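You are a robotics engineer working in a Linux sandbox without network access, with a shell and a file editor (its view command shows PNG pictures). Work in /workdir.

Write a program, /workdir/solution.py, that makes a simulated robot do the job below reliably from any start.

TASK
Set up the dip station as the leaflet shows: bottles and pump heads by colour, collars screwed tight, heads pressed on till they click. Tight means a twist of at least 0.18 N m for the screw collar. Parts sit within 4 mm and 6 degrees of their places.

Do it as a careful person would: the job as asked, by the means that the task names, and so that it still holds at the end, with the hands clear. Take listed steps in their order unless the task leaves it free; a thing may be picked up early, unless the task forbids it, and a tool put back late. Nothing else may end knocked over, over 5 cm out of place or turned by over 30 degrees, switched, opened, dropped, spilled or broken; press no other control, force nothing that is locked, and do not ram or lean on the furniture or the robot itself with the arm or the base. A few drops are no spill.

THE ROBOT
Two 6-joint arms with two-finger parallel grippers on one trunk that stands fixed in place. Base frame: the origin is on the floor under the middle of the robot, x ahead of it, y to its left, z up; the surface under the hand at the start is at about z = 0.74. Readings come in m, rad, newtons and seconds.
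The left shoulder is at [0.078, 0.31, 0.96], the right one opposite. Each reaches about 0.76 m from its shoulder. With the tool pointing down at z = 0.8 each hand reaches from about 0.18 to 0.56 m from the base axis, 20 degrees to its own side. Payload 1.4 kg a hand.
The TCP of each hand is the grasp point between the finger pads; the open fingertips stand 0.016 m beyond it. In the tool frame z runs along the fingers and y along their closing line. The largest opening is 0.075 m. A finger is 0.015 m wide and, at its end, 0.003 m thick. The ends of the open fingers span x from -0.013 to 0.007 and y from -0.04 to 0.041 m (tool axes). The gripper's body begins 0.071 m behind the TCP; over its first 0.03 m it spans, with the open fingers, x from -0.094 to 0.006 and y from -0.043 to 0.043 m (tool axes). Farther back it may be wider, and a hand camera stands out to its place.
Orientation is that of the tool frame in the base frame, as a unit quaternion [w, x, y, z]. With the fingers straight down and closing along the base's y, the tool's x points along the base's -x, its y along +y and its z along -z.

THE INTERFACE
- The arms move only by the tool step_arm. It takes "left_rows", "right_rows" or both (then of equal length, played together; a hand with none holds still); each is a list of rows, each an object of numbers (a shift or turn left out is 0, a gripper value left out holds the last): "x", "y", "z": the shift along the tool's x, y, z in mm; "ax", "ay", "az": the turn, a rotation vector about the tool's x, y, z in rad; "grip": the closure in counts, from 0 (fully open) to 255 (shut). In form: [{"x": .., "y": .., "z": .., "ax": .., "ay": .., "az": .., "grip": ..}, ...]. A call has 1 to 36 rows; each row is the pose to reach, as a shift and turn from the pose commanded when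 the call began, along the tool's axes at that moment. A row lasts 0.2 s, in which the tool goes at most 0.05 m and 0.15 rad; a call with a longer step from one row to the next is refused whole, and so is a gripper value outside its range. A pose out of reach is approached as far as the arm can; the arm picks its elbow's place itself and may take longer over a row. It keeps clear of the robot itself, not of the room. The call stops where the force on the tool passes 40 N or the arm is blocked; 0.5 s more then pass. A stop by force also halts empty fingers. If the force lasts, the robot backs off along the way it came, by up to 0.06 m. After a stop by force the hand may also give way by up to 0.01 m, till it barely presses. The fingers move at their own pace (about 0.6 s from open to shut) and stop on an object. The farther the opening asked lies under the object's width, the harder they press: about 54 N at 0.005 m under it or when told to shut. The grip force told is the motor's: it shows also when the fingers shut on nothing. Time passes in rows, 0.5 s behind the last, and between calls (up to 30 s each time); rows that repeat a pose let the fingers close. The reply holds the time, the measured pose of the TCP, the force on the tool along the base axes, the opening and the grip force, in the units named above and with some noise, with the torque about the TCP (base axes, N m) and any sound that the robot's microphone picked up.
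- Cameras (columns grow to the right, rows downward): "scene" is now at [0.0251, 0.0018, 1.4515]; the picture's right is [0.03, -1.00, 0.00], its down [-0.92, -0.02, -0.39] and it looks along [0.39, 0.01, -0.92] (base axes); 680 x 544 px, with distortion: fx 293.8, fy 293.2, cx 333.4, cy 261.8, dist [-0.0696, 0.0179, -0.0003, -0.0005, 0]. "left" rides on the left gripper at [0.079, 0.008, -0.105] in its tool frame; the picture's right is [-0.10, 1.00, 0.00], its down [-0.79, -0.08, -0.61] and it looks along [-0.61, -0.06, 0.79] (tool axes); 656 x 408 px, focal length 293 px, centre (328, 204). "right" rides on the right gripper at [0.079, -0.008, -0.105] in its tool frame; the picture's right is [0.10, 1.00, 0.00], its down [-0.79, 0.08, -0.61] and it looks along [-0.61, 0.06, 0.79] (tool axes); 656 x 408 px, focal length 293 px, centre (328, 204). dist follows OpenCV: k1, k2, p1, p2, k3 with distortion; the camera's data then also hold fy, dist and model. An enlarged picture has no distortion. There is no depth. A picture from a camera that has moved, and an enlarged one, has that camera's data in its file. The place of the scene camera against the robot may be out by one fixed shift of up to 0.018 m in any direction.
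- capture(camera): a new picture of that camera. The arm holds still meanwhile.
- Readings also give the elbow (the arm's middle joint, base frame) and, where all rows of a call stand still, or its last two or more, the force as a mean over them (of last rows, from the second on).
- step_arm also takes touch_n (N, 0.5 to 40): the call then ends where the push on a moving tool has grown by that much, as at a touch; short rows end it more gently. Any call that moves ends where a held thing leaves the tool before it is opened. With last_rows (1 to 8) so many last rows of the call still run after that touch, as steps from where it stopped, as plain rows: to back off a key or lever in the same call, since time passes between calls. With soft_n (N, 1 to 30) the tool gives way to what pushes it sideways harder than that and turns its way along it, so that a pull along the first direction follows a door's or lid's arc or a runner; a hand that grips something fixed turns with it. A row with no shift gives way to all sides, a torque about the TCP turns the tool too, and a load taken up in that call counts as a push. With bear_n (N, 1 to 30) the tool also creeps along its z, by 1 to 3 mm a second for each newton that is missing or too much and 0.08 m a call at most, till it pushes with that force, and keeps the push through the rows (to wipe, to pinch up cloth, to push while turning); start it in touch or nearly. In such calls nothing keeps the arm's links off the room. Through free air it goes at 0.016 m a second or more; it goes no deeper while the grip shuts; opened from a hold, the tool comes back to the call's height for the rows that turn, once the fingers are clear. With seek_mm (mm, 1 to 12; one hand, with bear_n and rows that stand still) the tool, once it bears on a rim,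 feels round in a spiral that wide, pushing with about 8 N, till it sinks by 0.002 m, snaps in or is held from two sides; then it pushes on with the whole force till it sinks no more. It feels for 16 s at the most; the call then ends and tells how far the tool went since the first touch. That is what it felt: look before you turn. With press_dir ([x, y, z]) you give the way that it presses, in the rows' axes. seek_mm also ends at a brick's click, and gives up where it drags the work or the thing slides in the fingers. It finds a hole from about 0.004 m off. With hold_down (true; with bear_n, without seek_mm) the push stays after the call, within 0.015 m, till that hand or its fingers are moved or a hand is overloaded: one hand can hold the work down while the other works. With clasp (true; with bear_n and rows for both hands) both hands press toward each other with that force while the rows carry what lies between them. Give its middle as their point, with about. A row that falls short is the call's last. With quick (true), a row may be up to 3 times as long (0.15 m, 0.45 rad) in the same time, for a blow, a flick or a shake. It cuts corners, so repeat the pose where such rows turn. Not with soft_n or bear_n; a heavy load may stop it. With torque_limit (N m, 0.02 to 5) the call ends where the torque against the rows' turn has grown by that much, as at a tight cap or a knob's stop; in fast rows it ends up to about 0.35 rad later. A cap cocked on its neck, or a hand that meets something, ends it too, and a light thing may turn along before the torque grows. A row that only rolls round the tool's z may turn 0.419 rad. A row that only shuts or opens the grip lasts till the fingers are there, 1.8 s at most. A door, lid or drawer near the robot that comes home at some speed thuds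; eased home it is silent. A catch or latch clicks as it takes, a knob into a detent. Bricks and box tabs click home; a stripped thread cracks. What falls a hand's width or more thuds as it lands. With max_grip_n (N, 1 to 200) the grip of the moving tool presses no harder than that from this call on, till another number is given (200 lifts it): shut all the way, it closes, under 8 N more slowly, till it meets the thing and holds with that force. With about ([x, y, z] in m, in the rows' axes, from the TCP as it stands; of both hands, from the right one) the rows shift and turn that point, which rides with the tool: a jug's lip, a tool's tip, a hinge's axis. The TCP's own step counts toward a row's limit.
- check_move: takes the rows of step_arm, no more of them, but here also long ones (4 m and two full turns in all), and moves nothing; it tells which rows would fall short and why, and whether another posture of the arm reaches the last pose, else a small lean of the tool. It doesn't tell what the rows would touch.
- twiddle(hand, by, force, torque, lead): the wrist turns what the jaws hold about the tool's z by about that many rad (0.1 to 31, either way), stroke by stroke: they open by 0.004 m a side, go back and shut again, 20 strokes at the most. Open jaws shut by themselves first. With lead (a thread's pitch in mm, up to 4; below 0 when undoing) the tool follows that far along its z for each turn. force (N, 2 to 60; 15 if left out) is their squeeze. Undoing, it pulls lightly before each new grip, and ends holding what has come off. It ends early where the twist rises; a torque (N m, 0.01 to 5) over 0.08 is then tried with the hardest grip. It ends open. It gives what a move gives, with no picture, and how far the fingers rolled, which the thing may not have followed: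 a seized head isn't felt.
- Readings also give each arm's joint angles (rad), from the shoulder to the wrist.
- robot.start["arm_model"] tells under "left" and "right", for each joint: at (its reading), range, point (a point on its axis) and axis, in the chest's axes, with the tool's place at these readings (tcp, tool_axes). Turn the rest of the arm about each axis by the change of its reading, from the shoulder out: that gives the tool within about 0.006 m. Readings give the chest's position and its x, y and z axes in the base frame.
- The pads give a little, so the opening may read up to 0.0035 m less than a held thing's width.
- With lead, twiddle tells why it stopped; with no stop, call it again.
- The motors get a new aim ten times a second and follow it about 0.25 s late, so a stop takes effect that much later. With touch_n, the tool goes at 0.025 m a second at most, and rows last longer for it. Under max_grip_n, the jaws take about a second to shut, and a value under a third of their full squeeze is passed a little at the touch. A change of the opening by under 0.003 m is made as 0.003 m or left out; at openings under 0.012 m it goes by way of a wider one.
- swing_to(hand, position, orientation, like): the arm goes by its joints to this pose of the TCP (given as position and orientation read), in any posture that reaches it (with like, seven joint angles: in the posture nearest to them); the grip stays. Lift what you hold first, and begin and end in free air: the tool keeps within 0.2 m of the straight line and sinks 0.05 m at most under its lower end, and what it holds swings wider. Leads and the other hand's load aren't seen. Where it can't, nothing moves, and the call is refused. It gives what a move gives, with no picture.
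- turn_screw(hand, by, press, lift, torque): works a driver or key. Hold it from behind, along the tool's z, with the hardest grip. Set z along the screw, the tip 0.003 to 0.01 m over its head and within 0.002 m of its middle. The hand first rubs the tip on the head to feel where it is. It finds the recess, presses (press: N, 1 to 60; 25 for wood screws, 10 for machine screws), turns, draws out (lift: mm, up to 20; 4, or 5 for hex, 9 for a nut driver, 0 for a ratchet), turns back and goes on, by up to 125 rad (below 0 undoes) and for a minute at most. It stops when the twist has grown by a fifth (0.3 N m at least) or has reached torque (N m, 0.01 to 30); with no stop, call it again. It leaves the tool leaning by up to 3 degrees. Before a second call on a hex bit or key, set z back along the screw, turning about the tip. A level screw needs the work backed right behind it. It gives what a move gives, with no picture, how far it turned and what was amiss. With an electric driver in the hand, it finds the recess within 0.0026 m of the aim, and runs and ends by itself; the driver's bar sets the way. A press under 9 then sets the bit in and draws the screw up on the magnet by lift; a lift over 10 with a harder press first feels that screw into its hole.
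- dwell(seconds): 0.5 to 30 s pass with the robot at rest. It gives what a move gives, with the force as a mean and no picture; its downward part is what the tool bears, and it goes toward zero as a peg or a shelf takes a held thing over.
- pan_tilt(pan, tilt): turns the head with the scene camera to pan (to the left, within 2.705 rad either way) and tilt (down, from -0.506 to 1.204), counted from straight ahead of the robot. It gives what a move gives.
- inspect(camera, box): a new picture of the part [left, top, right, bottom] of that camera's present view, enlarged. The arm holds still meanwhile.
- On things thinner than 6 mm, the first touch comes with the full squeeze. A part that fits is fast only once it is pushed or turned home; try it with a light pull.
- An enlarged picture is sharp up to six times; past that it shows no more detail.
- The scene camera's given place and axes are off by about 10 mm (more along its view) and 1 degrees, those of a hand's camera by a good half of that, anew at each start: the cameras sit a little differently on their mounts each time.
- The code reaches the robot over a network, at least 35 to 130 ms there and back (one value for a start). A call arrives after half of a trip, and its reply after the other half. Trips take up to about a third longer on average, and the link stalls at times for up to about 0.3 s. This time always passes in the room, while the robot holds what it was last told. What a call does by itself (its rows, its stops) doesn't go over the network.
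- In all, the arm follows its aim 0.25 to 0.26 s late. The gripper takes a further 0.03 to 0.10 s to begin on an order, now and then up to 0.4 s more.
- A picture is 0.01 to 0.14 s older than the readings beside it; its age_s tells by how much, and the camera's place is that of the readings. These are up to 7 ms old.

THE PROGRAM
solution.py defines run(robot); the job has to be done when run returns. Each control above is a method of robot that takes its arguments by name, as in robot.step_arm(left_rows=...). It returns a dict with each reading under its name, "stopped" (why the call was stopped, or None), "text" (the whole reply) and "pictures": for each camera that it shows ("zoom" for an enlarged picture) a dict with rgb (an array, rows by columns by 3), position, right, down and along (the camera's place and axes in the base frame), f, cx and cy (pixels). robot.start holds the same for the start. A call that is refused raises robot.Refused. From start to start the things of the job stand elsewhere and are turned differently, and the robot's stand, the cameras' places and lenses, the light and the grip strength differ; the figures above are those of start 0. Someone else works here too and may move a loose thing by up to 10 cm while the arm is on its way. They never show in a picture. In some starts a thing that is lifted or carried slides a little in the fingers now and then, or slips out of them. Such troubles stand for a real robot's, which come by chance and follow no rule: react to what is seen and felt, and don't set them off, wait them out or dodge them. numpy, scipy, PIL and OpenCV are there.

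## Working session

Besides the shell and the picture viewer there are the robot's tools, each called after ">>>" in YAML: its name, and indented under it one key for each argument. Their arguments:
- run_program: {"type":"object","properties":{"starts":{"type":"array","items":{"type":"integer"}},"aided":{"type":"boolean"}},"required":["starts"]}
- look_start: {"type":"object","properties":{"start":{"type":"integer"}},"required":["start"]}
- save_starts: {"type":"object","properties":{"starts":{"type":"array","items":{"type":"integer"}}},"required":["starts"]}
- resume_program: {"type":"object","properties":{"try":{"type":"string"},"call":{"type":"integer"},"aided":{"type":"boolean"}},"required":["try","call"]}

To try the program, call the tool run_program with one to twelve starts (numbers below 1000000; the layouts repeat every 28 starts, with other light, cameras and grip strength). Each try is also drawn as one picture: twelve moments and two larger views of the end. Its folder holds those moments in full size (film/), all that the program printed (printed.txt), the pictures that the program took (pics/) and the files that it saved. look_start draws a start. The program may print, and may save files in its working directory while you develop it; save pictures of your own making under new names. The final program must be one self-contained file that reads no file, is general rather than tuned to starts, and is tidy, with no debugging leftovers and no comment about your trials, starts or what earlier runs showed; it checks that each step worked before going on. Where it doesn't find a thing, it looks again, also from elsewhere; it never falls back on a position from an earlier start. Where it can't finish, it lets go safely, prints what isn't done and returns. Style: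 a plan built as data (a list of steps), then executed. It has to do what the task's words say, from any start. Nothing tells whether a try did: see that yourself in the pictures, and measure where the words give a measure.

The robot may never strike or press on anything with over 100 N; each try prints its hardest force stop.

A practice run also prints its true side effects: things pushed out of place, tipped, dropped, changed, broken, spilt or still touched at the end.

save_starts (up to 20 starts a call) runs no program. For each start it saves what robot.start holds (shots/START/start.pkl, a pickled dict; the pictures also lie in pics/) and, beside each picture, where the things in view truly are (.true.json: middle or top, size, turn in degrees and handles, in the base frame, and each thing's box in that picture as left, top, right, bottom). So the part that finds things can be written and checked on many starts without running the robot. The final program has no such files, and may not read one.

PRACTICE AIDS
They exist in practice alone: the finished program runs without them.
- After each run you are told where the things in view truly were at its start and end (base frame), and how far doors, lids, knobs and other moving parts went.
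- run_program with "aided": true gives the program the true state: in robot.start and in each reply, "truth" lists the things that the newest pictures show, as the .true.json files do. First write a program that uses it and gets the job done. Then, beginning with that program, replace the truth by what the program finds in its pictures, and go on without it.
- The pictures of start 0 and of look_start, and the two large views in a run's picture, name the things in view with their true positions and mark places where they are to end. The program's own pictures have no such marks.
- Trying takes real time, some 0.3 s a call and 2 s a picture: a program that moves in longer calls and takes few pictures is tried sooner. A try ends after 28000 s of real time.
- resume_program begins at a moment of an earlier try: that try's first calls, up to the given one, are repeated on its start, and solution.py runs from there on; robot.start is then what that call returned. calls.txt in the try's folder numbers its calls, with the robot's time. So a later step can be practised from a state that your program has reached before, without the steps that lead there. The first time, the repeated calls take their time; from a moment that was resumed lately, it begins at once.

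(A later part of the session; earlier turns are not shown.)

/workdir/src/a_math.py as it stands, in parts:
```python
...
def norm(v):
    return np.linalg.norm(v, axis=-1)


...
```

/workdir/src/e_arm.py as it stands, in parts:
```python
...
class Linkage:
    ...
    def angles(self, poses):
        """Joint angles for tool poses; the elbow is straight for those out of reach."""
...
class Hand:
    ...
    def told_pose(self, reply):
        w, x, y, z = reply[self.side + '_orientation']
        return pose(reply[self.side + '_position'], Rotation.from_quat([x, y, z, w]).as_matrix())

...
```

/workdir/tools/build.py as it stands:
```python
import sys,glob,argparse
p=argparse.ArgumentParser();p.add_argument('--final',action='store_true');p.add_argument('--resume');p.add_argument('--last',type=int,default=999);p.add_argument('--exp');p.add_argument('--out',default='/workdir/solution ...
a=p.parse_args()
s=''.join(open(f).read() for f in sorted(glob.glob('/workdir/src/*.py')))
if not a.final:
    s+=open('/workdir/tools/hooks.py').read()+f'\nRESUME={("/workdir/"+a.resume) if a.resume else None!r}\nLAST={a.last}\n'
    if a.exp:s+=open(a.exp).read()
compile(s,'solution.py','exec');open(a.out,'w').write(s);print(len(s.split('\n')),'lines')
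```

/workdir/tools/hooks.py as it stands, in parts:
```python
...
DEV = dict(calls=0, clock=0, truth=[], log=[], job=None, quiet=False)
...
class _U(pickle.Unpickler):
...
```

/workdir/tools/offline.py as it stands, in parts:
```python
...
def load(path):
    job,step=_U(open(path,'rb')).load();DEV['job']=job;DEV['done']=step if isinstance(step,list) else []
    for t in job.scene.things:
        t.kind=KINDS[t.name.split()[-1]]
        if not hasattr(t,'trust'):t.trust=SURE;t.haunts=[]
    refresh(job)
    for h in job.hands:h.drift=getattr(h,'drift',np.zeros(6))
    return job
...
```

View /workdir/view/m.jpg

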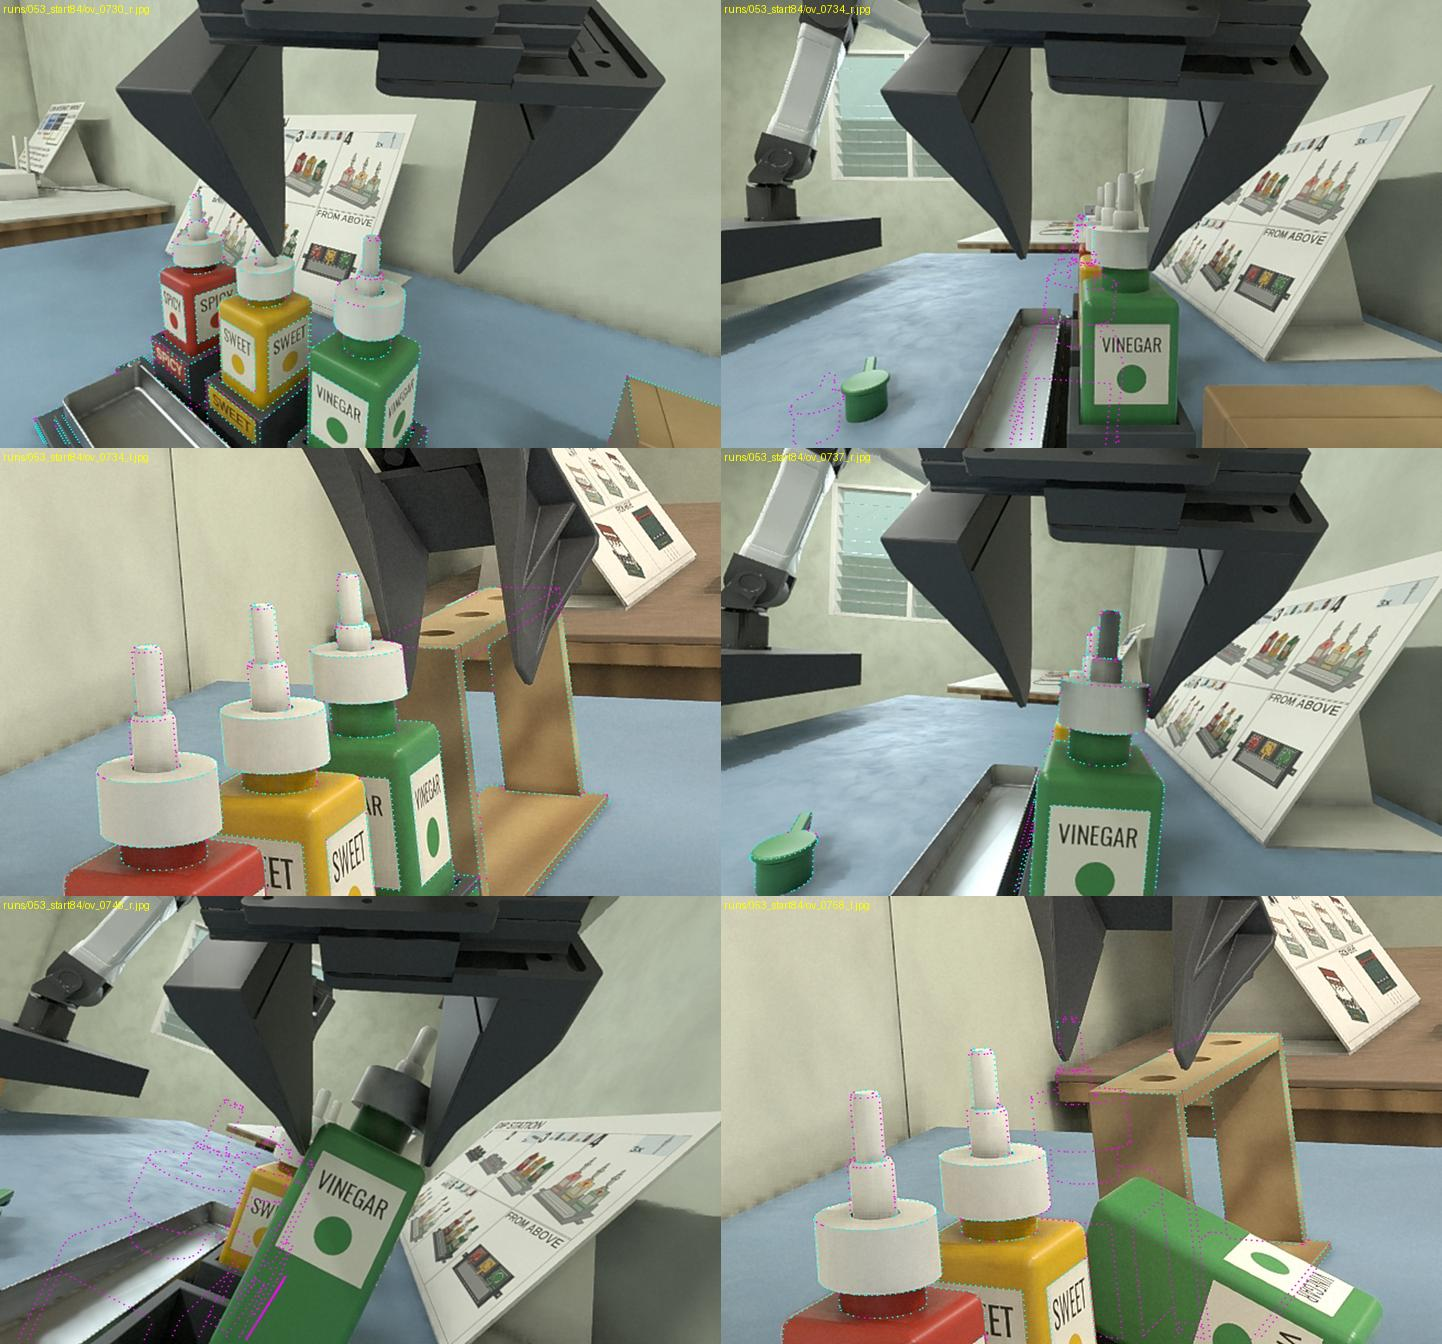

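```bash
cd /workdir; python - <<'E'
import pickle,numpy as np,glob
np.set_printoptions(precision=1,suppress=True,linewidth=220)
rows=[]
for d in sorted(glob.glob('runs/0[45]*')):
    try:L=pickle.load(open(d+'/log.pkl','rb'))
    except Exception as e: continue
    for l in L:
        if l['name']=='step_arm' and not l['args'] and 'aim' in l and np.linalg.norm(l['force'])<5:
            rows.append((d,l['call'],np.degrees(l['angles']),np.degrees(l['aim']-l['angles']),l['opening']))
A=np.array([r[2] for r in rows]);D=np.array([r[3] for r in rows])
for lo,hi in [(0,15),(15,18),(18,21),(21,24),(24,27),(27,30),(30,35),(35,40),(40,50),(50,70),(70,140)]:
    m=(A[:,2]>=lo)&(A[:,2]<hi)
    if m.sum():print(lo,hi,m.sum(),len({r[0] for r,k in zip(rows,m) if k}),'rms',np.sqrt((D[m]**2).mean(0)),'p99',np.percentile(abs(D[m]),99,axis=0),'max',abs(D[m]).max(0))
for r in rows:
    if r[2][2]<25 and abs(r[3][2])>1.8: print(r[0],r[1],r[2],r[3])
E
grep -h ARC runs/05[13]*/log.txt runs/04[6-9]*/log.txt | awk '{print $4,$5,$6,$7}' | sort | uniq -c | sort -rn | head -30; cat src/g_plan.py
```

```text
0 15 10 1 rms [0.1 1.  1.9 1.4 1.1 0.6] p99 [0.2 1.9 3.9 3.1 2.3 1.1] max [0.2 2.  4.  3.3 2.4 1.1]
15 18 22 5 rms [0.2 0.6 1.5 1.2 0.8 0.5] p99 [0.3 1.4 2.5 2.3 1.3 0.7] max [0.3 1.4 2.5 2.5 1.3 0.7]
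18 21 59 9 rms [0.2 0.7 1.6 1.3 0.7 0.6] p99 [0.4 2.  4.1 3.2 1.3 1.3] max [0.4 2.1 4.6 3.8 1.4 1.4]
21 24 188 26 rms [1.3 2.4 6.8 6.3 4.2 5.9] p99 [ 0.4  4.3 10.7 10.   1.9  6.9] max [17.6 28.8 74.7 68.7 57.1 67.8]
24 27 399 35 rms [0.1 0.6 1.1 1.1 0.7 0.7] p99 [0.4 1.3 2.9 2.8 1.4 1.6] max [0.5 2.5 4.1 4.1 1.9 2.7]
27 30 618 39 rms [0.1 0.6 0.9 1.1 0.8 0.8] p99 [0.4 1.4 2.4 2.9 1.4 1.9] max [0.4 1.9 3.8 5.7 2.2 3.1]
30 35 962 43 rms [0.2 0.8 1.5 2.5 0.9 2. ] p99 [0.4 1.6 2.6 3.3 1.6 2. ] max [ 3.4 14.7 36.1 67.3 11.7 54.9]
35 40 1093 43 rms [2.  1.5 3.  3.2 2.3 2.8] p99 [0.4 1.3 2.3 3.9 1.5 2.3] max [66.6 45.9 90.7 84.8 55.2 78.8]
40 50 2658 56 rms [2.7 1.6 4.  3.1 3.3 3.8] p99 [0.5 1.4 2.4 3.3 1.6 2. ] max [66.  34.5 82.7 82.2 91.  84.9]
50 70 6072 61 rms [2.5 1.6 2.8 2.9 2.8 6.1] p99 [0.6 1.6 2.4 3.  1.8 1.9] max [ 72.7  44.8  71.3  84.4  99.8 164. ]
70 140 7653 60 rms [2.6 1.9 2.5 3.6 2.9 6.4] p99 [0.8 1.8 2.1 3.2 1.8 2.1] max [ 64.5  55.   59.2  94.3  71.6 157.5]
runs/040_start2 42 [31.2 61.3 18.1 84.5 24.9 54.8] [-0.  -0.4  2.3 -2.   0.8  0.5]
runs/040_start2 43 [31.2 59.1 23.2 81.7 25.3 55.1] [-0.   1.8 -2.8  0.8  0.4  0.2]
runs/040_start2 46 [31.4 60.2 21.8 82.  25.5 55.1] [ 0.3  1.1 -2.1  0.8  1.   0.8]
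runs/041_start0 43 [ 52.7  70.3  21.5  68.9 -27.3 -60.5] [ 0.   0.3 -2.1  1.9  0.7  0.3]
runs/041_start2 45 [-27.4  70.3  21.6  71.3  26.9  56.6] [-0.3 -1.6  3.8 -1.2  1.1  0.7]
runs/041_start3 87 [-29.9  71.2  21.9  68.8  22.5  62. ] [-0.  -0.2  2.1 -1.4  0.9  0.2]
runs/041_start5 56 [-27.1  72.5  21.   70.8  28.1  59.6] [ 0.1 -0.6  2.  -1.4  0.5  0.2]
runs/042_start5 323 [27.9 50.  19.8 72.4 -3.1  3.2] [ 0.2 -1.3  2.1 -1.3 -0.1 -0.3]
runs/042_start5 324 [27.9 50.  19.8 72.4 -3.1  3.2] [ 0.2 -1.3  2.1 -1.3 -0.1 -0.3]
runs/042_start5 325 [27.9 50.3 18.7 72.9 -3.1  3.2] [ 0.2 -1.6  3.2 -1.8 -0.1 -0.3]
runs/042_start5 326 [27.9 43.6 24.7 73.6 -3.2  3.1] [ 0.   1.9 -3.8  2.3  0.4 -0.5]
runs/042_start5 327 [27.9 43.8 23.5 73.7 -3.2  3.1] [ 0.   1.7 -2.6  2.2  0.4 -0.5]
runs/044_start5 536 [-34.4  59.4  24.9  74.1 -44.7 -60.4] [-0.   1.3 -2.   2.  -0.7 -0.9]
runs/046_start1 55 [-28.2  70.2  25.   67.5  25.4  56.9] [ 0.2 -0.5  1.9 -2.   0.9  0.1]
runs/046_start11 462 [-46.3  80.3  23.   29.8  10.7   9.6] [-0.1 -0.6  2.  -1.2 -0.  -0.2]
runs/046_start13 101 [ 30.3  69.8  24.6  66.9 -21.  -55.5] [ 0.1  1.3 -1.9  1.   0.4  0.5]
runs/046_start13 102 [ 30.3  71.2  21.4  69.3 -21.2 -55.5] [ 0.  -0.5  2.1 -1.8  0.7  0.5]
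runs/046_start13 124 [ 28.2  67.1  23.3  74.1 -21.1 -57.7] [-0.2 -1.2  2.  -0.9 -1.  -0.4]
runs/046_start9 585 [-41.6  71.7  21.5  50.1 -61.8 -46.7] [-0.2 -1.2  2.7 -2.7 -1.8  0.1]
runs/046_start9 595 [-41.7  70.9  22.9  48.2 -63.5 -46.7] [ 0.  -0.5  2.  -2.3  1.1  0.9]
runs/046_start9 596 [-41.7  71.2  22.3  48.5 -63.5 -46.9] [ 0.  -0.8  2.6 -2.6  1.1  1. ]
runs/046_start9 606 [-41.7  71.9  21.8  48.2 -63.6 -46.6] [-0.2 -1.4  2.7 -1.2 -0.  -0.1]
runs/046_start9 632 [-41.6  72.   21.6  49.4 -62.5 -47. ] [-0.3 -1.4  3.3 -2.8 -1.2  0.3]
runs/047_start28 249 [-32.4  55.4  21.6  89.1 -19.1 -54.8] [ 17.6 -14.5  74.7 -51.   57.1 -43. ]
runs/047_start34 344 [ 12.5  57.   19.5  75.4   3.7 -64.1] [-0.2 -0.6  1.9 -0.7  0.3  0.2]
runs/047_start34 486 [-42.1  70.6  23.4  91.8   8.6 -61.9] [ -0.2 -28.8  53.2 -68.7  -2.3  67.8]
runs/047_start35 47 [-27.8  73.3  15.7  75.1  25.9  62.9] [-0.2 -0.8  2.4 -1.5  0.4 -0.3]
runs/047_start35 58 [-27.9  70.6  24.7  68.   26.6  62.3] [-0.1 -0.5  2.1 -1.8  0.9  0.6]
runs/048_start36 88 [-28.   70.5  24.6  68.1  25.7  61.8] [ 0.1  1.2 -1.9  0.4  1.   0.7]
runs/048_start36 89 [-28.   72.4  20.3  70.7  26.4  62.3] [-0.1 -0.6  2.2 -2.   0.4  0.3]
runs/048_start37 250 [ 24.2  74.5  21.3  70.3 -36.2 -60.3] [-0.1  1.3 -2.3  0.7  0.6  0.2]
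runs/048_start37 255 [ 24.1  78.1  13.5  74.2 -36.4 -60.3] [ 0.2  1.4 -2.3  1.   0.7  0.3]
runs/048_start37 262 [ 24.   78.6  13.   76.7 -36.6 -60.7] [ 0.1 -1.3  2.7 -3.3  0.9  0.7]
runs/048_start37 263 [ 24.   75.8  17.9  72.9 -36.5 -60.6] [-0.   1.3 -2.   0.4  0.8  0.5]
runs/048_start37 276 [ 23.9  76.9  15.9  74.  -36.6 -60.5] [-0.   1.4 -2.3  0.7  1.   0.3]
runs/048_start37 279 [ 24.3  82.6   4.2  80.  -36.3 -59.8] [ 0.1  2.  -4.   0.6  0.7 -0.3]
runs/048_start41 479 [29.9 56.5 21.1 58.   0.7  2.5] [-0.  -0.8  2.5 -0.6 -0.1 -0.9]
runs/048_start59 126 [-29.1  74.8  15.5  73.9  23.9  62. ] [-0.1 -0.7  2.1 -1.7  0.4  0.4]
runs/048_start59 130 [-29.2  73.1  21.7  70.   23.9  61.7] [-0.1  0.9 -1.8 -0.6 -0.9  0.5]
runs/048_start61 89 [-27.3  71.3  21.7  71.3  28.2  59.6] [ 0.2 -0.5  2.2 -1.9  0.7  0.8]
runs/053_start65 82 [ 22.7  75.   22.4  69.5 -36.7 -61.8] [-0.1 -0.7  2.4 -1.9 -0.3  0.2]
runs/053_start66 491 [-41.9  72.6  19.9  49.7 -63.3 -46.6] [-0.1 -2.1  3.7 -1.9 -0.9  0. ]
runs/053_start66 510 [-41.7  71.1  21.5  47.4 -63.7 -45.6] [-0.3 -0.5  2.3  0.  -0.6 -1. ]
runs/053_start66 513 [-41.9  71.8  20.6  49.2 -63.7 -47.3] [ 0.  -1.1  3.2 -2.7  0.8  1.4]
runs/053_start66 526 [-41.9  71.4  21.3  48.9 -64.1 -47. ] [-0.2 -0.8  2.6 -1.7 -0.2  0.3]
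runs/053_start66 529 [-41.8  71.1  22.1  47.2 -63.9 -46.1] [-0.2 -0.5  1.9  0.  -0.4 -0.6]
runs/053_start66 546 [-41.8  71.8  21.   48.6 -63.5 -46.6] [-0.2 -1.1  3.3 -1.8 -0.8 -0.2]
runs/053_start66 548 [-41.8  72.6  19.7  50.7 -63.7 -47.6] [-0.2 -1.9  4.6 -3.8 -0.7  0.9]
runs/053_start66 573 [-41.7  71.6  21.9  47.7 -63.8 -46.8] [-0.1 -0.7  2.4 -2.   0.8  0.9]
runs/053_start68 510 [-31.4  64.1  24.   67.  -45.1 -55.4] [ 0.  -0.6  2.2 -2.2  0.5  0.3]
runs/053_start68 621 [-42.4  69.9  24.   47.9 -64.7 -48.2] [-0.  -0.9  2.7 -2.6  0.9  1. ]
runs/053_start68 630 [-42.6  71.5  23.1  49.4 -64.3 -49.2] [-0.  -2.8  4.4 -3.9 -0.9  1.5]
runs/053_start84 317 [37.7 60.7 20.6 43.4  5.6  7.2] [-0.  -1.   2.6 -1.3  0.8  0.5]
runs/053_start84 336 [37.6 59.8 22.1 43.   5.6  7.1] [-0.1 -0.5  1.9 -1.4  0.9  0.6]
runs/053_start84 365 [37.7 60.5 19.  45.   5.4  7.3] [ 0.  -0.   2.5 -1.9  0.9  0.5]
runs/053_start84 738 [ 11.8  65.3  20.1  70.5 -48.1 -63. ] [-0.1  1.1 -2.5  1.1  0.9  0.3]
runs/053_start84 739 [ 11.8  65.6  17.8  71.7 -47.8 -63.4] [-0.  -0.4  2.5 -1.4  0.7  0.7]
runs/053_start84 742 [ 11.8  65.3  18.6  71.4 -46.9 -62.6] [ 0.  -0.8  2.9 -1.8 -0.2 -0.1]
runs/053_start84 783 [  8.2  62.   20.1  77.5 -48.4 -67.6] [-0.3  1.1 -2.6  2.6 -1.  -1.2]
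runs/053_start84 795 [  9.5  60.5  23.7  72.7 -48.  -66. ] [-0.3  0.9 -2.3  2.2 -1.  -0.8]
runs/053_start84 807 [ 11.8  64.   22.   69.4 -47.7 -63.3] [ 0.1 -0.7  2.1 -1.1  0.8  0.6]
runs/053_start84 825 [  9.6  61.8  21.7  75.7 -47.7 -66.3] [-0.3  1.4 -2.6  2.  -1.3 -0.8]
runs/053_start84 826 [  8.2  64.1  15.1  81.3 -48.1 -68.2] [-0.2 -1.   2.4 -1.2 -1.3 -0.7]
      8 right 50.0 70.0 -30.000000000000004
      8 left 50.0 35.0 -65.0
      7 right 50.0 85.0 -14.999999999999995
      7 left 50.0 29.999999999999996 -70.0
      6 left 70.0 29.999999999999996 -45.0
      4 right 50.0 75.0 -24.999999999999996
      3 left 50.0 14.999999999999998 -55.0
      2 right 70.0 45.0 -29.999999999999996
      2 right 50.0 70.0 -29.999999999999996
      2 left 50.0 10.0 -55.0
      1 right 70.0 50.0 -29.999999999999996
      1 right 50.0 80.0 -20.000000000000004
      1 right 50.0 55.0 -14.999999999999998
      1 right 50.0 50.0 -14.999999999999998
      1 left 50.0 25.0 -75.0


# ---------------------------------------------------------------- planning

LEANS = np.arange(-170, 181, 10) * DEG
BACK_OFF = 45 * MM
BODY = np.array([(x, y, z, 17) for x in (-8, -36, -66, -80) for y in (-28, 0, 28) for z in (-75, -95)] +
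                [(-44, 0, -118, 42), (-44, 0, -150, 42), (20, 0, -118, 18), (45, 0, -120, 15), (68, 0, -120, 15)]) * MM
FINGER_SKIN = skin(finger_solids(1, True)[:2], 5 * MM)
PAD_SKIN = np.array([(x * MM, side, z * MM) for side in (-1, 1) for z in range(15, -50, -4)
                     for x in np.linspace(6, -7 + 0.8 * (z - 15), 4 + (15 - z) // 8)])

# Tool places for the left hand, mirrored for the right one: x, y, z over the table, heading and lean in degrees.
PARK = (0.46, 0.37, 0.27, -55, 45)
VIEWS = ((0.30, 0.14, 0.29, -12, 20), (0.42, 0.20, 0.25, -35, 38), (0.33, 0.33, 0.28, 8, 18), (0.34, 0.25, 0.24, -45, 0))
MORE_VIEWS = ((0.28, 0.22, 0.22, 0, -5), (0.42, 0.40, 0.25, -35, 10), (0.42, 0.10, 0.24, 30, 25), (0.36, 0.06, 0.25, -10, 10),
              (0.30, 0.42, 0.24, 10, 0), (0.48, 0.30, 0.27, 0, 35))

Place = namedtuple('Place', 'pose lift')
Grasp = namedtuple('Grasp', 'hand pose width')


def view_pose(hand, view):
    x, y, z, heading, lean = view
    return pose((x, y * hand.sign, TABLE + z), tool_axes(heading * hand.sign * DEG, lean * DEG))


def watch_pose(hand, point):
    """The parking pose, with the fingers raised so far that a point shows below their tips."""
    sight = point - view_pose(hand, PARK)[:3, 3]
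    return view_pose(hand, (*PARK[:4], min(np.arctan2(norm(sight[:2]) + 0.13, -sight[2]) / DEG - 19, 62)))


def swung(p, centre, angle, rise=0.):
    """A pose turned about the upright through a centre."""
    return upright(centre + UP * rise, angle) @ pose(-centre) @ p


def grasp_of(kind, heading, lean):
    """The tool's pose in the axes of the thing that it holds."""
    pinch = turn(UP * heading) @ [-kind.short, 0, kind.height if abs(lean) < 105 * DEG else kind.low]
    return pose(pinch, tool_axes(heading, lean)) @ pose(-kind.point)


def finger_points(opening):
    return np.vstack([(FINGER_SKIN + [0, opening / 2, 0]) * [1, side, 1] for side in (1, -1)])


def carried_by(poses, points):
    return points @ poses[:, :3, :3].transpose(0, 2, 1) + poses[:, None, :3, 3]


def least_gaps(frames, poses, points, cap=0.06):
    """For each pose, how near the points that it carries come to the frames."""
    return gaps(frames, carried_by(poses, points).reshape(-1, 3), cap).reshape(len(poses), -1).min(1)


def backed_off(poses, distance=BACK_OFF):
    return poses @ pose(-UP * distance)


def raised(poses, height):
    return pose(UP * height) @ poses


class Planner:
    """Chooses grasps and ways that are in reach and clear of what is known."""

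    def __init__(self, scene):
        self.scene, self.failed = scene, []
        x, y, z = scene.hands[0].linkage.base / MM
        self.trunk = Frame('trunk', [box((-200, x + 90), (-y - 130, y + 130), (0, z - 55), 'any'),
                                     box((-100, 40), (-50, 50), (0, 1600), 'any')])

    def balls(self, hand, poses, angles):
        """Centres and radii of balls that cover the gripper's body, its camera and the forearm."""
        joints = hand.linkage.reach(angles + hand.calibration[:6])[1] + hand.calibration[10:13]
        gripper = np.vstack([BODY, np.r_[apply(hand.camera.local, -UP * 9 * MM), 17 * MM]])
        forearm = [joints[:, 1] + share * (joints[:, 2] - joints[:, 1]) for share in (.5, .75, 1)] + [joints[:, 3]]
        centres = np.concatenate([carried_by(poses, gripper[:, :3]), np.stack(forearm, 1)], 1)
        return centres, np.r_[gripper[:, 3], [42 * MM] * 4]

    def clearance(self, hand, poses, opening, thing=None, carried=False, parked=False):
        """For each pose the room to the joints' limits, and the gaps at the fingers and at all else that moves."""
        scene, angles = self.scene, hand.postures(poses)
        room, fingers, body = hand.linkage.room(angles), np.zeros(len(poses)), np.zeros(len(poses))
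        reached = room > 0
        if not reached.any():
            return room, fingers, body
        poses, obstacles = poses[reached], [scene.table, self.trunk] + scene.known(thing, hand.held)
        points = np.vstack([finger_points(opening)] + ([apply(thing.local, thing.skin)] if carried else []))
        fingers[reached] = least_gaps(obstacles, poses, points)
        centres, radii = self.balls(hand, poses, angles[reached])
        gap = gaps(obstacles, centres.reshape(-1, 3)).reshape(len(poses), -1) - radii
        other = next(h for h in scene.hands if h is not hand)
        other_pose = view_pose(other, PARK) if parked else other.pose
        other_centres, other_radii = self.balls(other, other_pose[None], other.postures([other_pose]))
        apart = norm(centres[:, :, None] - other_centres) - radii[:, None] - other_radii
        body[reached] = np.minimum(gap.min(1), apart.min((1, 2)) - 15 * MM)
        return room, fingers, body

    def roomy(self, tool):
        """Whether the fingers can open fully in this pose."""
        return gaps([self.scene.table] + self.scene.known(), apply(tool, finger_points(FULL_OPENING))).min() > 5 * MM

    def fitting(self, thing, grasps, width):
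        """How well the gripper keeps clear of a thing's other parts in each grasp, from 0 to 1."""
        model = [Frame('', thing.solids)]
        pads = least_gaps(model, grasps, PAD_SKIN * [1, width / 2 + 6 * MM, 1], 0.01)
        body = gaps(model, carried_by(grasps, BODY[:, :3]).reshape(-1, 3)).reshape(len(grasps), -1) - BODY[:, 3]
        return np.clip(np.minimum(pads / (2.6 * MM), body.min(1) / (4 * MM)), 0, 1)

    def ease(self, hand, thing, place, grasps, width, ease, slant=0.3, play=14):
        """How easy each of these grasps is for the thing at a place, at most as given; 0 where it can't be had.
        The open fingers come or go with this play, in mm."""
        poses = place.pose @ grasps
        ease = ease * (np.abs(poses[:, 2, 1]) < slant) * (poses[:, 2, 2] < -0.1)
        for stage, extra in ((poses, min(play, 10)), (raised(poses, place.lift), 0), (backed_off(poses), play),
                             (backed_off(poses, 20 * MM), play)):
            live = ease > 0
            if live.any():
                room, fingers, body = self.clearance(hand, stage[live], width + extra * MM, thing, parked=True)
                ease[live] = np.min([ease[live], (room - 0.04) / 0.3, (body - 2 * MM) / (12 * MM), fingers / (1.2 * MM)], 0)
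        for failed in self.failed:
            ease[(norm(poses[:, :3, 3] - failed[:3, 3]) < 15 * MM) & (np.sum(poses[:, :3, :3] * failed[:3, :3], (1, 2)) > 2.85)] *= 0.3
        angles = hand.postures(poses)
        return np.maximum(ease, 0) * (1 - 0.15 * np.abs(angles[:, 4]) - 0.05 * np.abs(angles[:, 5]) - 0.05 * np.abs(angles[:, 3] - 0.5))

    def hop(self, thing, goal, relays):
        """The first grasp and place on the easiest way to a goal, by way of relay places where one grasp won't do,
        and whether that place is the goal. None if there is no way."""
        kind, hands = thing.kind, self.scene.hands
        grasps = np.array([grasp_of(kind, heading * DEG, lean) for lean in LEANS for heading in kind.headings])
        places, eases = [], []
        free = self.fitting(thing, grasps, kind.width) * np.repeat(np.abs(LEANS) < kind.lean + DEG, len(kind.headings))
        for more in ([Place(thing.world, self.way_out(thing)), goal], *relays):
            places += more
            for place in more:
                forward = ((place.pose @ grasps)[:, 2, 0] < 0.1) | (tilt_of(place.pose) > 30 * DEG)
                eases.append([self.ease(hand, thing, place, grasps, kind.width, free * forward, play=8 if place is goal else 14)
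                              for hand in hands])
            table = np.array(eases).reshape(len(places), len(hands), len(LEANS), 360 // kind.period, -1)
            best = table.max(3).reshape(len(places), -1)
            cost = 1 + 0.6 / np.maximum([np.minimum(row, best).max(1) for row in best], 1e-9)
            to_goal = np.where(np.arange(len(places)) == 1, 0, np.inf)
            for _ in range(3):
                to_goal = np.minimum(to_goal, (cost + to_goal).min(1))
            first = 1 + np.argmin((cost[0] + to_goal)[1:])
            total = cost[0, first] + to_goal[first]
            if total < (3.4 if len(places) == 2 else 6.5) or not best[0].any():
                break
        if total > 1e3:
            return None
        side, lean, heading = np.unravel_index(np.minimum(best[0], best[first]).argmax(), table[0, :, :, 0].shape)
        here, there = (kind.headings[table[k, side, lean, :, heading].argmax() * table.shape[4] + heading] for k in (0, first))
        place = Place(places[first].pose @ upright((0, 0, 0), (there - here) * DEG), places[first].lift)
        return Grasp(hands[side], grasp_of(kind, here * DEG, LEANS[lean]), kind.width), place, first == 1

    def rescue(self, thing, tilt, least):
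        """Of the grasps that take a thing from where it lies with at least this ease, one in which it can be put down
        nearest to a tilt; or None."""
        place, leans = Place(thing.world, self.way_out(thing)), np.array([tool_axes(0, lean * DEG)[2] for lean in range(-34, 49, 2)])
        choices = [(-np.inf, None)]
        for middle, width, headings, reaches, worth in thing.pinches:
            ways = [tool_axes(heading * DEG, lean) for heading in ((0, 180) if headings is None else headings) for lean in LEANS]
            ways = [pose(np.array(middle) * MM, turn([(headings is None) * np.pi / 2, 0, 0]) @ axes) for axes in ways]
            for reach in reaches:
                grasps = np.array(ways) @ pose(np.array([3, 0, reach - 16]) * MM)
                miss = np.abs(np.arccos(np.clip(grasps[:, 2, :3] @ leans.T, -1, 1)) - tilt).min(1) / DEG
                slant = np.abs((thing.world @ grasps)[:, 2, 1])
                spare = least_gaps(self.scene.known(thing), thing.world @ grasps, finger_points((width + 14) * MM), 4 * MM) / (4 * MM)
                free = self.fitting(thing, grasps, width * MM) * (1 - slant / 2) * spare * (0.6 if reach == reaches[0] else 0.45)
                for hand in self.scene.hands:
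                    ease = self.ease(hand, thing, place, grasps, width * MM, free, 0.6) * worth
                    merit = np.where(ease > least, ease - miss / 200 - np.digitize(miss, (22, 120)), -np.inf)
                    choices.append((merit.max(), Grasp(hand, grasps[merit.argmax()], width * MM)))
        return max(choices, key=lambda choice: choice[0])[1]

    def release(self, hand, tilt):
        """The handiest free place on the table for what a hand holds, as near to this tilt as the gripper's room allows."""
        thing = hand.held
        points = np.vstack([apply(thing.local, thing.skin), finger_points(hand.opening + 14 * MM) + UP * 2 * MM])
        spots = [(x, y, TABLE) for x in (0.34, 0.42, 0.5) for y in np.arange(-0.42, 0.43, 0.06)] + [(*hand.pose[:2, 3], TABLE)]
        leans = [pose(axes=tool_axes(0, lean * DEG)) for lean in range(-40, 71, 2)]
        for leaning in sorted(leans, key=lambda leaning: abs(tilt_of(leaning @ thing.local) - tilt)):
            leaning = raised(leaning, -apply(leaning, points)[:, 2].min())
            if (apply(leaning, np.r_[BODY[:, :3], [hand.camera.local[:3, 3]]])[:, 2] - np.r_[BODY[:, 3], 20 * MM]).min() < 6 * MM:
                continue
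            poses = np.array([upright(spot, heading * DEG) @ leaning for spot in spots for heading in range(-90, 91, 30)])
            free = least_gaps(self.scene.known(thing), poses, points[::3])
            ease = self.ease(hand, thing, Place(np.eye(4), 20 * MM), poses, hand.opening, np.clip(free / 0.04 - 0.3, 0, 1))
            if ease.max() > 0.15:
                best = np.argmax((ease > 0) * (2 + ease - 2 * norm(poses[:, :3, 3] - hand.pose[:3, 3])))
                return Place(poses[best] @ thing.local, 20 * MM)
        raise Trouble(f'there is no place to put the {thing.name} down')

    def drag(self, thing):
        """The hand and the way along which shut fingertips draw a thing out of a corner by its top; or None."""
        top, ways = np.r_[thing.points.mean(0)[:2], thing.points[:, 2].max()], []
        pulls = [turn(UP * angle * DEG) @ [-0.06, 0, 0] for angle in range(-90, 91, 30)]
        pull = max(pulls, key=lambda pull: gaps(self.scene.known(thing), thing.points + pull / 2, 0.01).min() - pull[0] / 20)
        for hand, heading, lean in product(self.scene.hands, range(-60, 61, 10), range(0, 61, 10)):
            tool = pose(top, tool_axes(heading * DEG, lean * DEG)) @ pose(np.array([-4, 0, -15]) * MM)
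            way = np.array([raised(tool, 20 * MM), tool, shifted(tool, pull / 2), shifted(tool, pull)])
            room, fingers, body = self.clearance(hand, way, 0, thing, parked=True)
            ways.append((np.min([room / 0.3, fingers / (4 * MM), body / (12 * MM)]), hand, way))
        ease, *best = max(ways, key=lambda way: way[0])
        return best if ease > 0.15 else None

    def arc(self, thing):
        """The hand, lean and two headings between which a round thing can be turned farthest where it sits."""
        headings, arcs = np.arange(-90, 91, 5) * DEG, []
        for hand in self.scene.hands:
            for lean in np.array([50, 60, 70]) * DEG:
                poses = pose(thing.position) @ np.array([grasp_of(thing.kind, heading, lean) for heading in headings])
                room, fingers, body = self.clearance(hand, poses, thing.kind.width + 10 * MM, thing, parked=True)
                ends = np.flatnonzero(np.diff(np.r_[0, (room > 0.1) & (fingers > 1.5 * MM) & (body > 12 * MM), 0]))
                arcs += [(min(b - a, 19) - 3 * lean, hand, lean, headings[b - 1], headings[a]) for a, b in ends.reshape(-1, 2)]
        if not arcs:
            raise Trouble(f'there is no room to turn the {thing.name}')
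        return max(arcs, key=lambda arc: arc[0])[1:]

    def vantages(self, spot):
        """Two hands and their poses, well apart, from which a spot shows best."""
        points, rated = spot + np.array([(x, y, z) for x in (-20, 20) for y in (-20, 20) for z in (0, 15)]) * MM, []
        for hand in self.scene.hands:
            size, focal, _ = hand.lens
            for tool in [view_pose(hand, view) for view in VIEWS + MORE_VIEWS] + [watch_pose(hand, spot)]:
                camera = tool @ hand.camera.local
                local, sight = apply(inverse(camera), points), points - camera[:3, 3]
                gripper = [Frame('', finger.solids, tool @ pose([0, side * FULL_OPENING / 2, 0]))
                           for finger, side in zip(hand.fingers, (1, -1))]
                shows = np.all(np.abs(local[:, :2]) * focal < local[:, 2:] * (size / 2 - 15), 1) & \
                    (cast(self.scene.known() + gripper, camera[:3, 3], unit(sight))[0] > norm(sight) - 5 * MM)
                rated.append((shows.mean() ** 2 * (0.5 - unit(sight[0])[2]) / (0.4 + norm(sight[0])), unit(sight[0]), hand, tool))
        first = max(rated, key=lambda view: view[0])
        second = max(rated, key=lambda view: view[0] * min(norm(view[1] - first[1]), 0.6) ** 2)
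        return first[2:], second[2:]

    def way_out(self, thing):
        """How far a thing has to be lifted to be clear of what it sits in."""
        lifts = np.arange(5, 130, 5) * MM
        gap = least_gaps(self.scene.known(thing), np.array([raised(thing.world, lift) for lift in lifts]), thing.skin)
        return lifts[gap < 1.5 * MM].max(initial=15 * MM) + 15 * MM

    def length(self, stops, laden):
        """How long a way is. With a load, height counts too, and stretches over the station count more than over open table."""
        points = np.array(stops)[:, :3, 3]
        out = np.linspace(points[:-1, 0], points[1:, 0], 9) - self.scene.station.position[0]
        legs = norm(np.diff(points, axis=0))
        return legs.sum() + laden * (12 * legs @ np.clip(1.1 + out / 0.08, 0, 1).mean(0) + 6 * points[:, 2].max(initial=TABLE + 0.13))

    def route(self, hand, goal, step):
        """The shortest clear way of a few: straight, or over what lies between."""
        start, routes = hand.pose, [[goal]]
        for rise in np.arange(0, 0.22, 0.03):
            top = max(start[2, 3], goal[2, 3]) + rise
            for inward, back in ((0, 0), (0.06, 0), (0.13, 0), (0, 0.11), (0, 0.16)):
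                ends = [shifted(p, [-back, 0, top - p[2, 3]] + inward * unit((hand.linkage.base - p[:3, 3]) * [1, 1, 0]))
                        for p in (start, goal)]
                lifted, over = (raised(p, min(top - p[2, 3], 0.06)) for p in (start, goal))
                routes += [[ends[0], goal], [ends[1], goal], [*ends, goal], [lifted, *ends, over, goal]]
        routes.sort(key=lambda route: self.length([start] + route, hand.held is not None))
        best = -np.inf, None
        for route in routes:
            for long_way in (False, True):
                legs = list(zip([start] + route, route))
                path = np.concatenate([between(a, b, 12 * MM, long_way and norm(difference(a, b)[3:]) > 1) for a, b in legs])
                angles = hand.postures(path)
                if hand.linkage.room(angles)[len(path) // 8:].min() <= 0.02 or \
                        np.abs(np.diff([hand.angles, *angles], axis=0)).max() > 0.5:
                    continue
                _, fingers, body = self.clearance(hand, path, hand.opening, hand.held, hand.held is not None)
                gap = np.minimum(fingers, body - 8 * MM)
                from_ends = [gap[k] - 4 * MM + 0.2 * norm(path[:, :3, 3] - path[k, :3, 3]) for k in (0, -1)]
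                spare = np.min(gap - np.minimum(16 * MM, np.min(from_ends, 0)))
                if spare > best[0]:
                    best = spare, np.concatenate([between(a, b, step, long_way and norm(difference(a, b)[3:]) > 1)
                                                  for a, b in legs]), gap.min()
                if spare >= 0:
                    return best[1]
                break
        if best[1] is None or best[0] < -10 * MM:
            raise Trouble(f'no clear way for the {hand.side} hand')
        return best[1]
```

```bash
cd /workdir; cat > tools/exp_sing.py <<'E'

def run(robot):
    DEV['robot'] = robot
    job, _ = _U(open('/workdir/runs/053_start84/ck_0692.pkl', 'rb')).load(); DEV['job'] = job
    h = job.hands[1]
    def show(r, tag):
        a = h.linkage.angles(h.told_pose(r)[None])[0]
        print(tag, '%.1f' % r['clock'], np.array(r['right_position']) * 1e3, np.degrees(a), np.degrees(r['right_joint angles']), r['right_force'], r['stopped'] or '')
    show(robot.start, 'start')
    for k in range(6):
        show(robot.dwell(seconds=0.5), 'dwell')
    for k in range(8):
        show(robot.step_arm(right_rows=[{}] * (1 + k % 4)), 'still')
E
python tools/build.py --exp tools/exp_sing.py
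```

```text
2338 lines
```

>>> resume_program:
  try: "053_start84"
  call: 732

```text
start 84: the program ran to its end; ended at 1224 s after 14 calls; force stops 0; side effects: none; picture: runs/054_start84/film.png
truly, at the start (base frame, m): drip pan middle [0.38, 0.172, 0.752], turned -61.0 degrees; red dip bottle middle [0.68, 0.226, 0.801], turned -93.0 degrees; pump middle [0.628, -0.24, 0.826], turned -90.0 degrees; yellow dip bottle middle [0.525, 0.213, 0.801], turned -97.0 degrees; pump middle [0.628, -0.3, 0.826], turned -90.0 degrees; green dip bottle middle [0.627, 0.407, 0.801], turned -46.0 degrees; pump middle [0.628, -0.36, 0.826], turned -90.0 degrees; screw collar middle [0.56, -0.216, 0.749], turned -94.0 degrees; red pump head middle [0.343, -0.15, 0.752], turned 172.0 degrees; screw collar middle [0.484, -0.251, 0.749], turned -95.0 degrees; yellow pump head middle [0.335, -0.29, 0.752], turned -168.0 degrees; screw collar middle [0.56, -0.371, 0.749], turned -85.0 degrees; green pump head middle [0.42, -0.017, 0.752], turned -151.0 degrees
truly, at the end (base frame, m): drip pan middle [0.539, -0.001, 0.758], turned -90.0 degrees; red dip bottle middle [0.608, 0.085, 0.807], turned -91.0 degrees; pump middle [0.608, 0.085, 0.834], turned -88.0 degrees; yellow dip bottle middle [0.608, 0.0, 0.807], turned -90.0 degrees; pump middle [0.608, -0.001, 0.834], turned -64.0 degrees; green dip bottle middle [0.608, -0.085, 0.807], turned -90.0 degrees; pump middle [0.608, -0.084, 0.834], turned -45.0 degrees; screw collar middle [0.608, -0.085, 0.871], turned -78.0 degrees; red pump head middle [0.343, -0.15, 0.752], turned 172.0 degrees; screw collar middle [0.608, 0.085, 0.865], turned -73.0 degrees; yellow pump head middle [0.335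, -0.29, 0.752], turned -168.0 degrees; screw collar middle [0.608, 0.0, 0.865], turned -69.0 degrees; green pump head middle [0.42, -0.017, 0.752], turned -151.0 degrees
start 1209.7 [ 606.1 -126.   920.6] [  7.9  63.3  15.7  80.2 -48.6 -68.5] [  7.9  63.    0.   30.   66.1  41.5 -68.5] [-4.1, -0.2, -0.6] 
dwell 1210.8 [ 598.6 -126.5  910.3] [  7.9  63.5  17.   81.1 -48.8 -68.6] [  7.9  63.6   0.   30.6  67.5  41.2 -68.7] [0.0, -0.2, -0.1] 
dwell 1211.8 [ 598.9 -126.5  910.9] [  7.8  63.9  16.3  81.6 -48.9 -68.9] [  7.8  63.6   0.   30.5  67.5  41.1 -68.7] [1.4, 0.7, -0.3] 
dwell 1212.9 [ 599.  -126.5  911.1] [  7.8  63.4  17.2  80.9 -48.8 -68.7] [  7.8  63.6   0.   30.5  67.5  41.1 -68.7] [0.5, 0.0, 0.1] 
dwell 1213.9 [ 599.  -126.5  911.3] [  7.8  63.4  17.1  81.  -48.8 -68.7] [  7.8  63.6   0.   30.5  67.5  41.1 -68.8] [1.1, 0.0, -0.3] 
dwell 1215.0 [ 599.  -126.4  911.5] [  7.8  63.5  17.   81.1 -48.9 -68.7] [  7.8  63.6   0.   30.5  67.5  41.1 -68.8] [1.1, 0.0, -0.3] 
dwell 1216.0 [ 599.1 -126.4  911.7] [  7.8  63.6  16.7  81.2 -48.9 -68.7] [  7.8  63.6   0.   30.5  67.5  41.1 -68.8] [1.4, 0.8, -0.1] 
still 1216.7 [ 599.1 -126.4  911.8] [  7.8  63.8  16.2  81.6 -49.  -68.8] [  7.8  63.6   0.   30.5  67.5  41.1 -68.8] [0.7, 0.1, 0.0] 
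still 1217.7 [ 599.1 -126.4  912. ] [  7.8  63.3  17.3  80.9 -48.9 -68.7] [  7.8  63.6   0.   30.5  67.5  41.1 -68.8] [1.2, -0.5, -0.3] 
still 1218.8 [ 599.1 -126.7  912.1] [  7.8  63.3  17.2  80.9 -48.9 -68.7] [  7.8  63.6   0.   30.5  67.5  41.1 -68.8] [1.2, -0.5, -0.3] 
still 1220.2 [ 599.1 -126.7  912.3] [  7.8  63.3  17.1  81.  -48.9 -68.7] [  7.8  63.5   0.   30.4  67.5  41.1 -68.8] [1.5, 0.2, -0.8] 
still 1221.0 [ 599.2 -126.7  912.4] [  7.8  63.4  16.9  81.1 -48.9 -68.7] [  7.8  63.5   0.   30.4  67.5  41.1 -68.8] [1.8, 0.3, -1.2] 
still 1221.9 [ 599.2 -126.7  912.5] [  7.8  63.4  16.9  81.2 -48.9 -68.7] [  7.8  63.5   0.   30.4  67.5  41.1 -68.8] [0.5, -0.6, -0.5] 
still 1223.1 [ 599.3 -126.3  912.9] [  7.8  63.5  16.5  81.3 -48.9 -68.7] [  7.8  63.5   0.   30.4  67.5  41.1 -68.8] [0.4, -0.1, 0.2] 
still 1224.4 [ 599.4 -126.3  913. ] [  7.9  63.4  16.8  81.1 -48.8 -68.6] [  7.8  63.5   0.   30.4  67.5  41.1 -68.8] [0.9, -0.6, -0.4]
```

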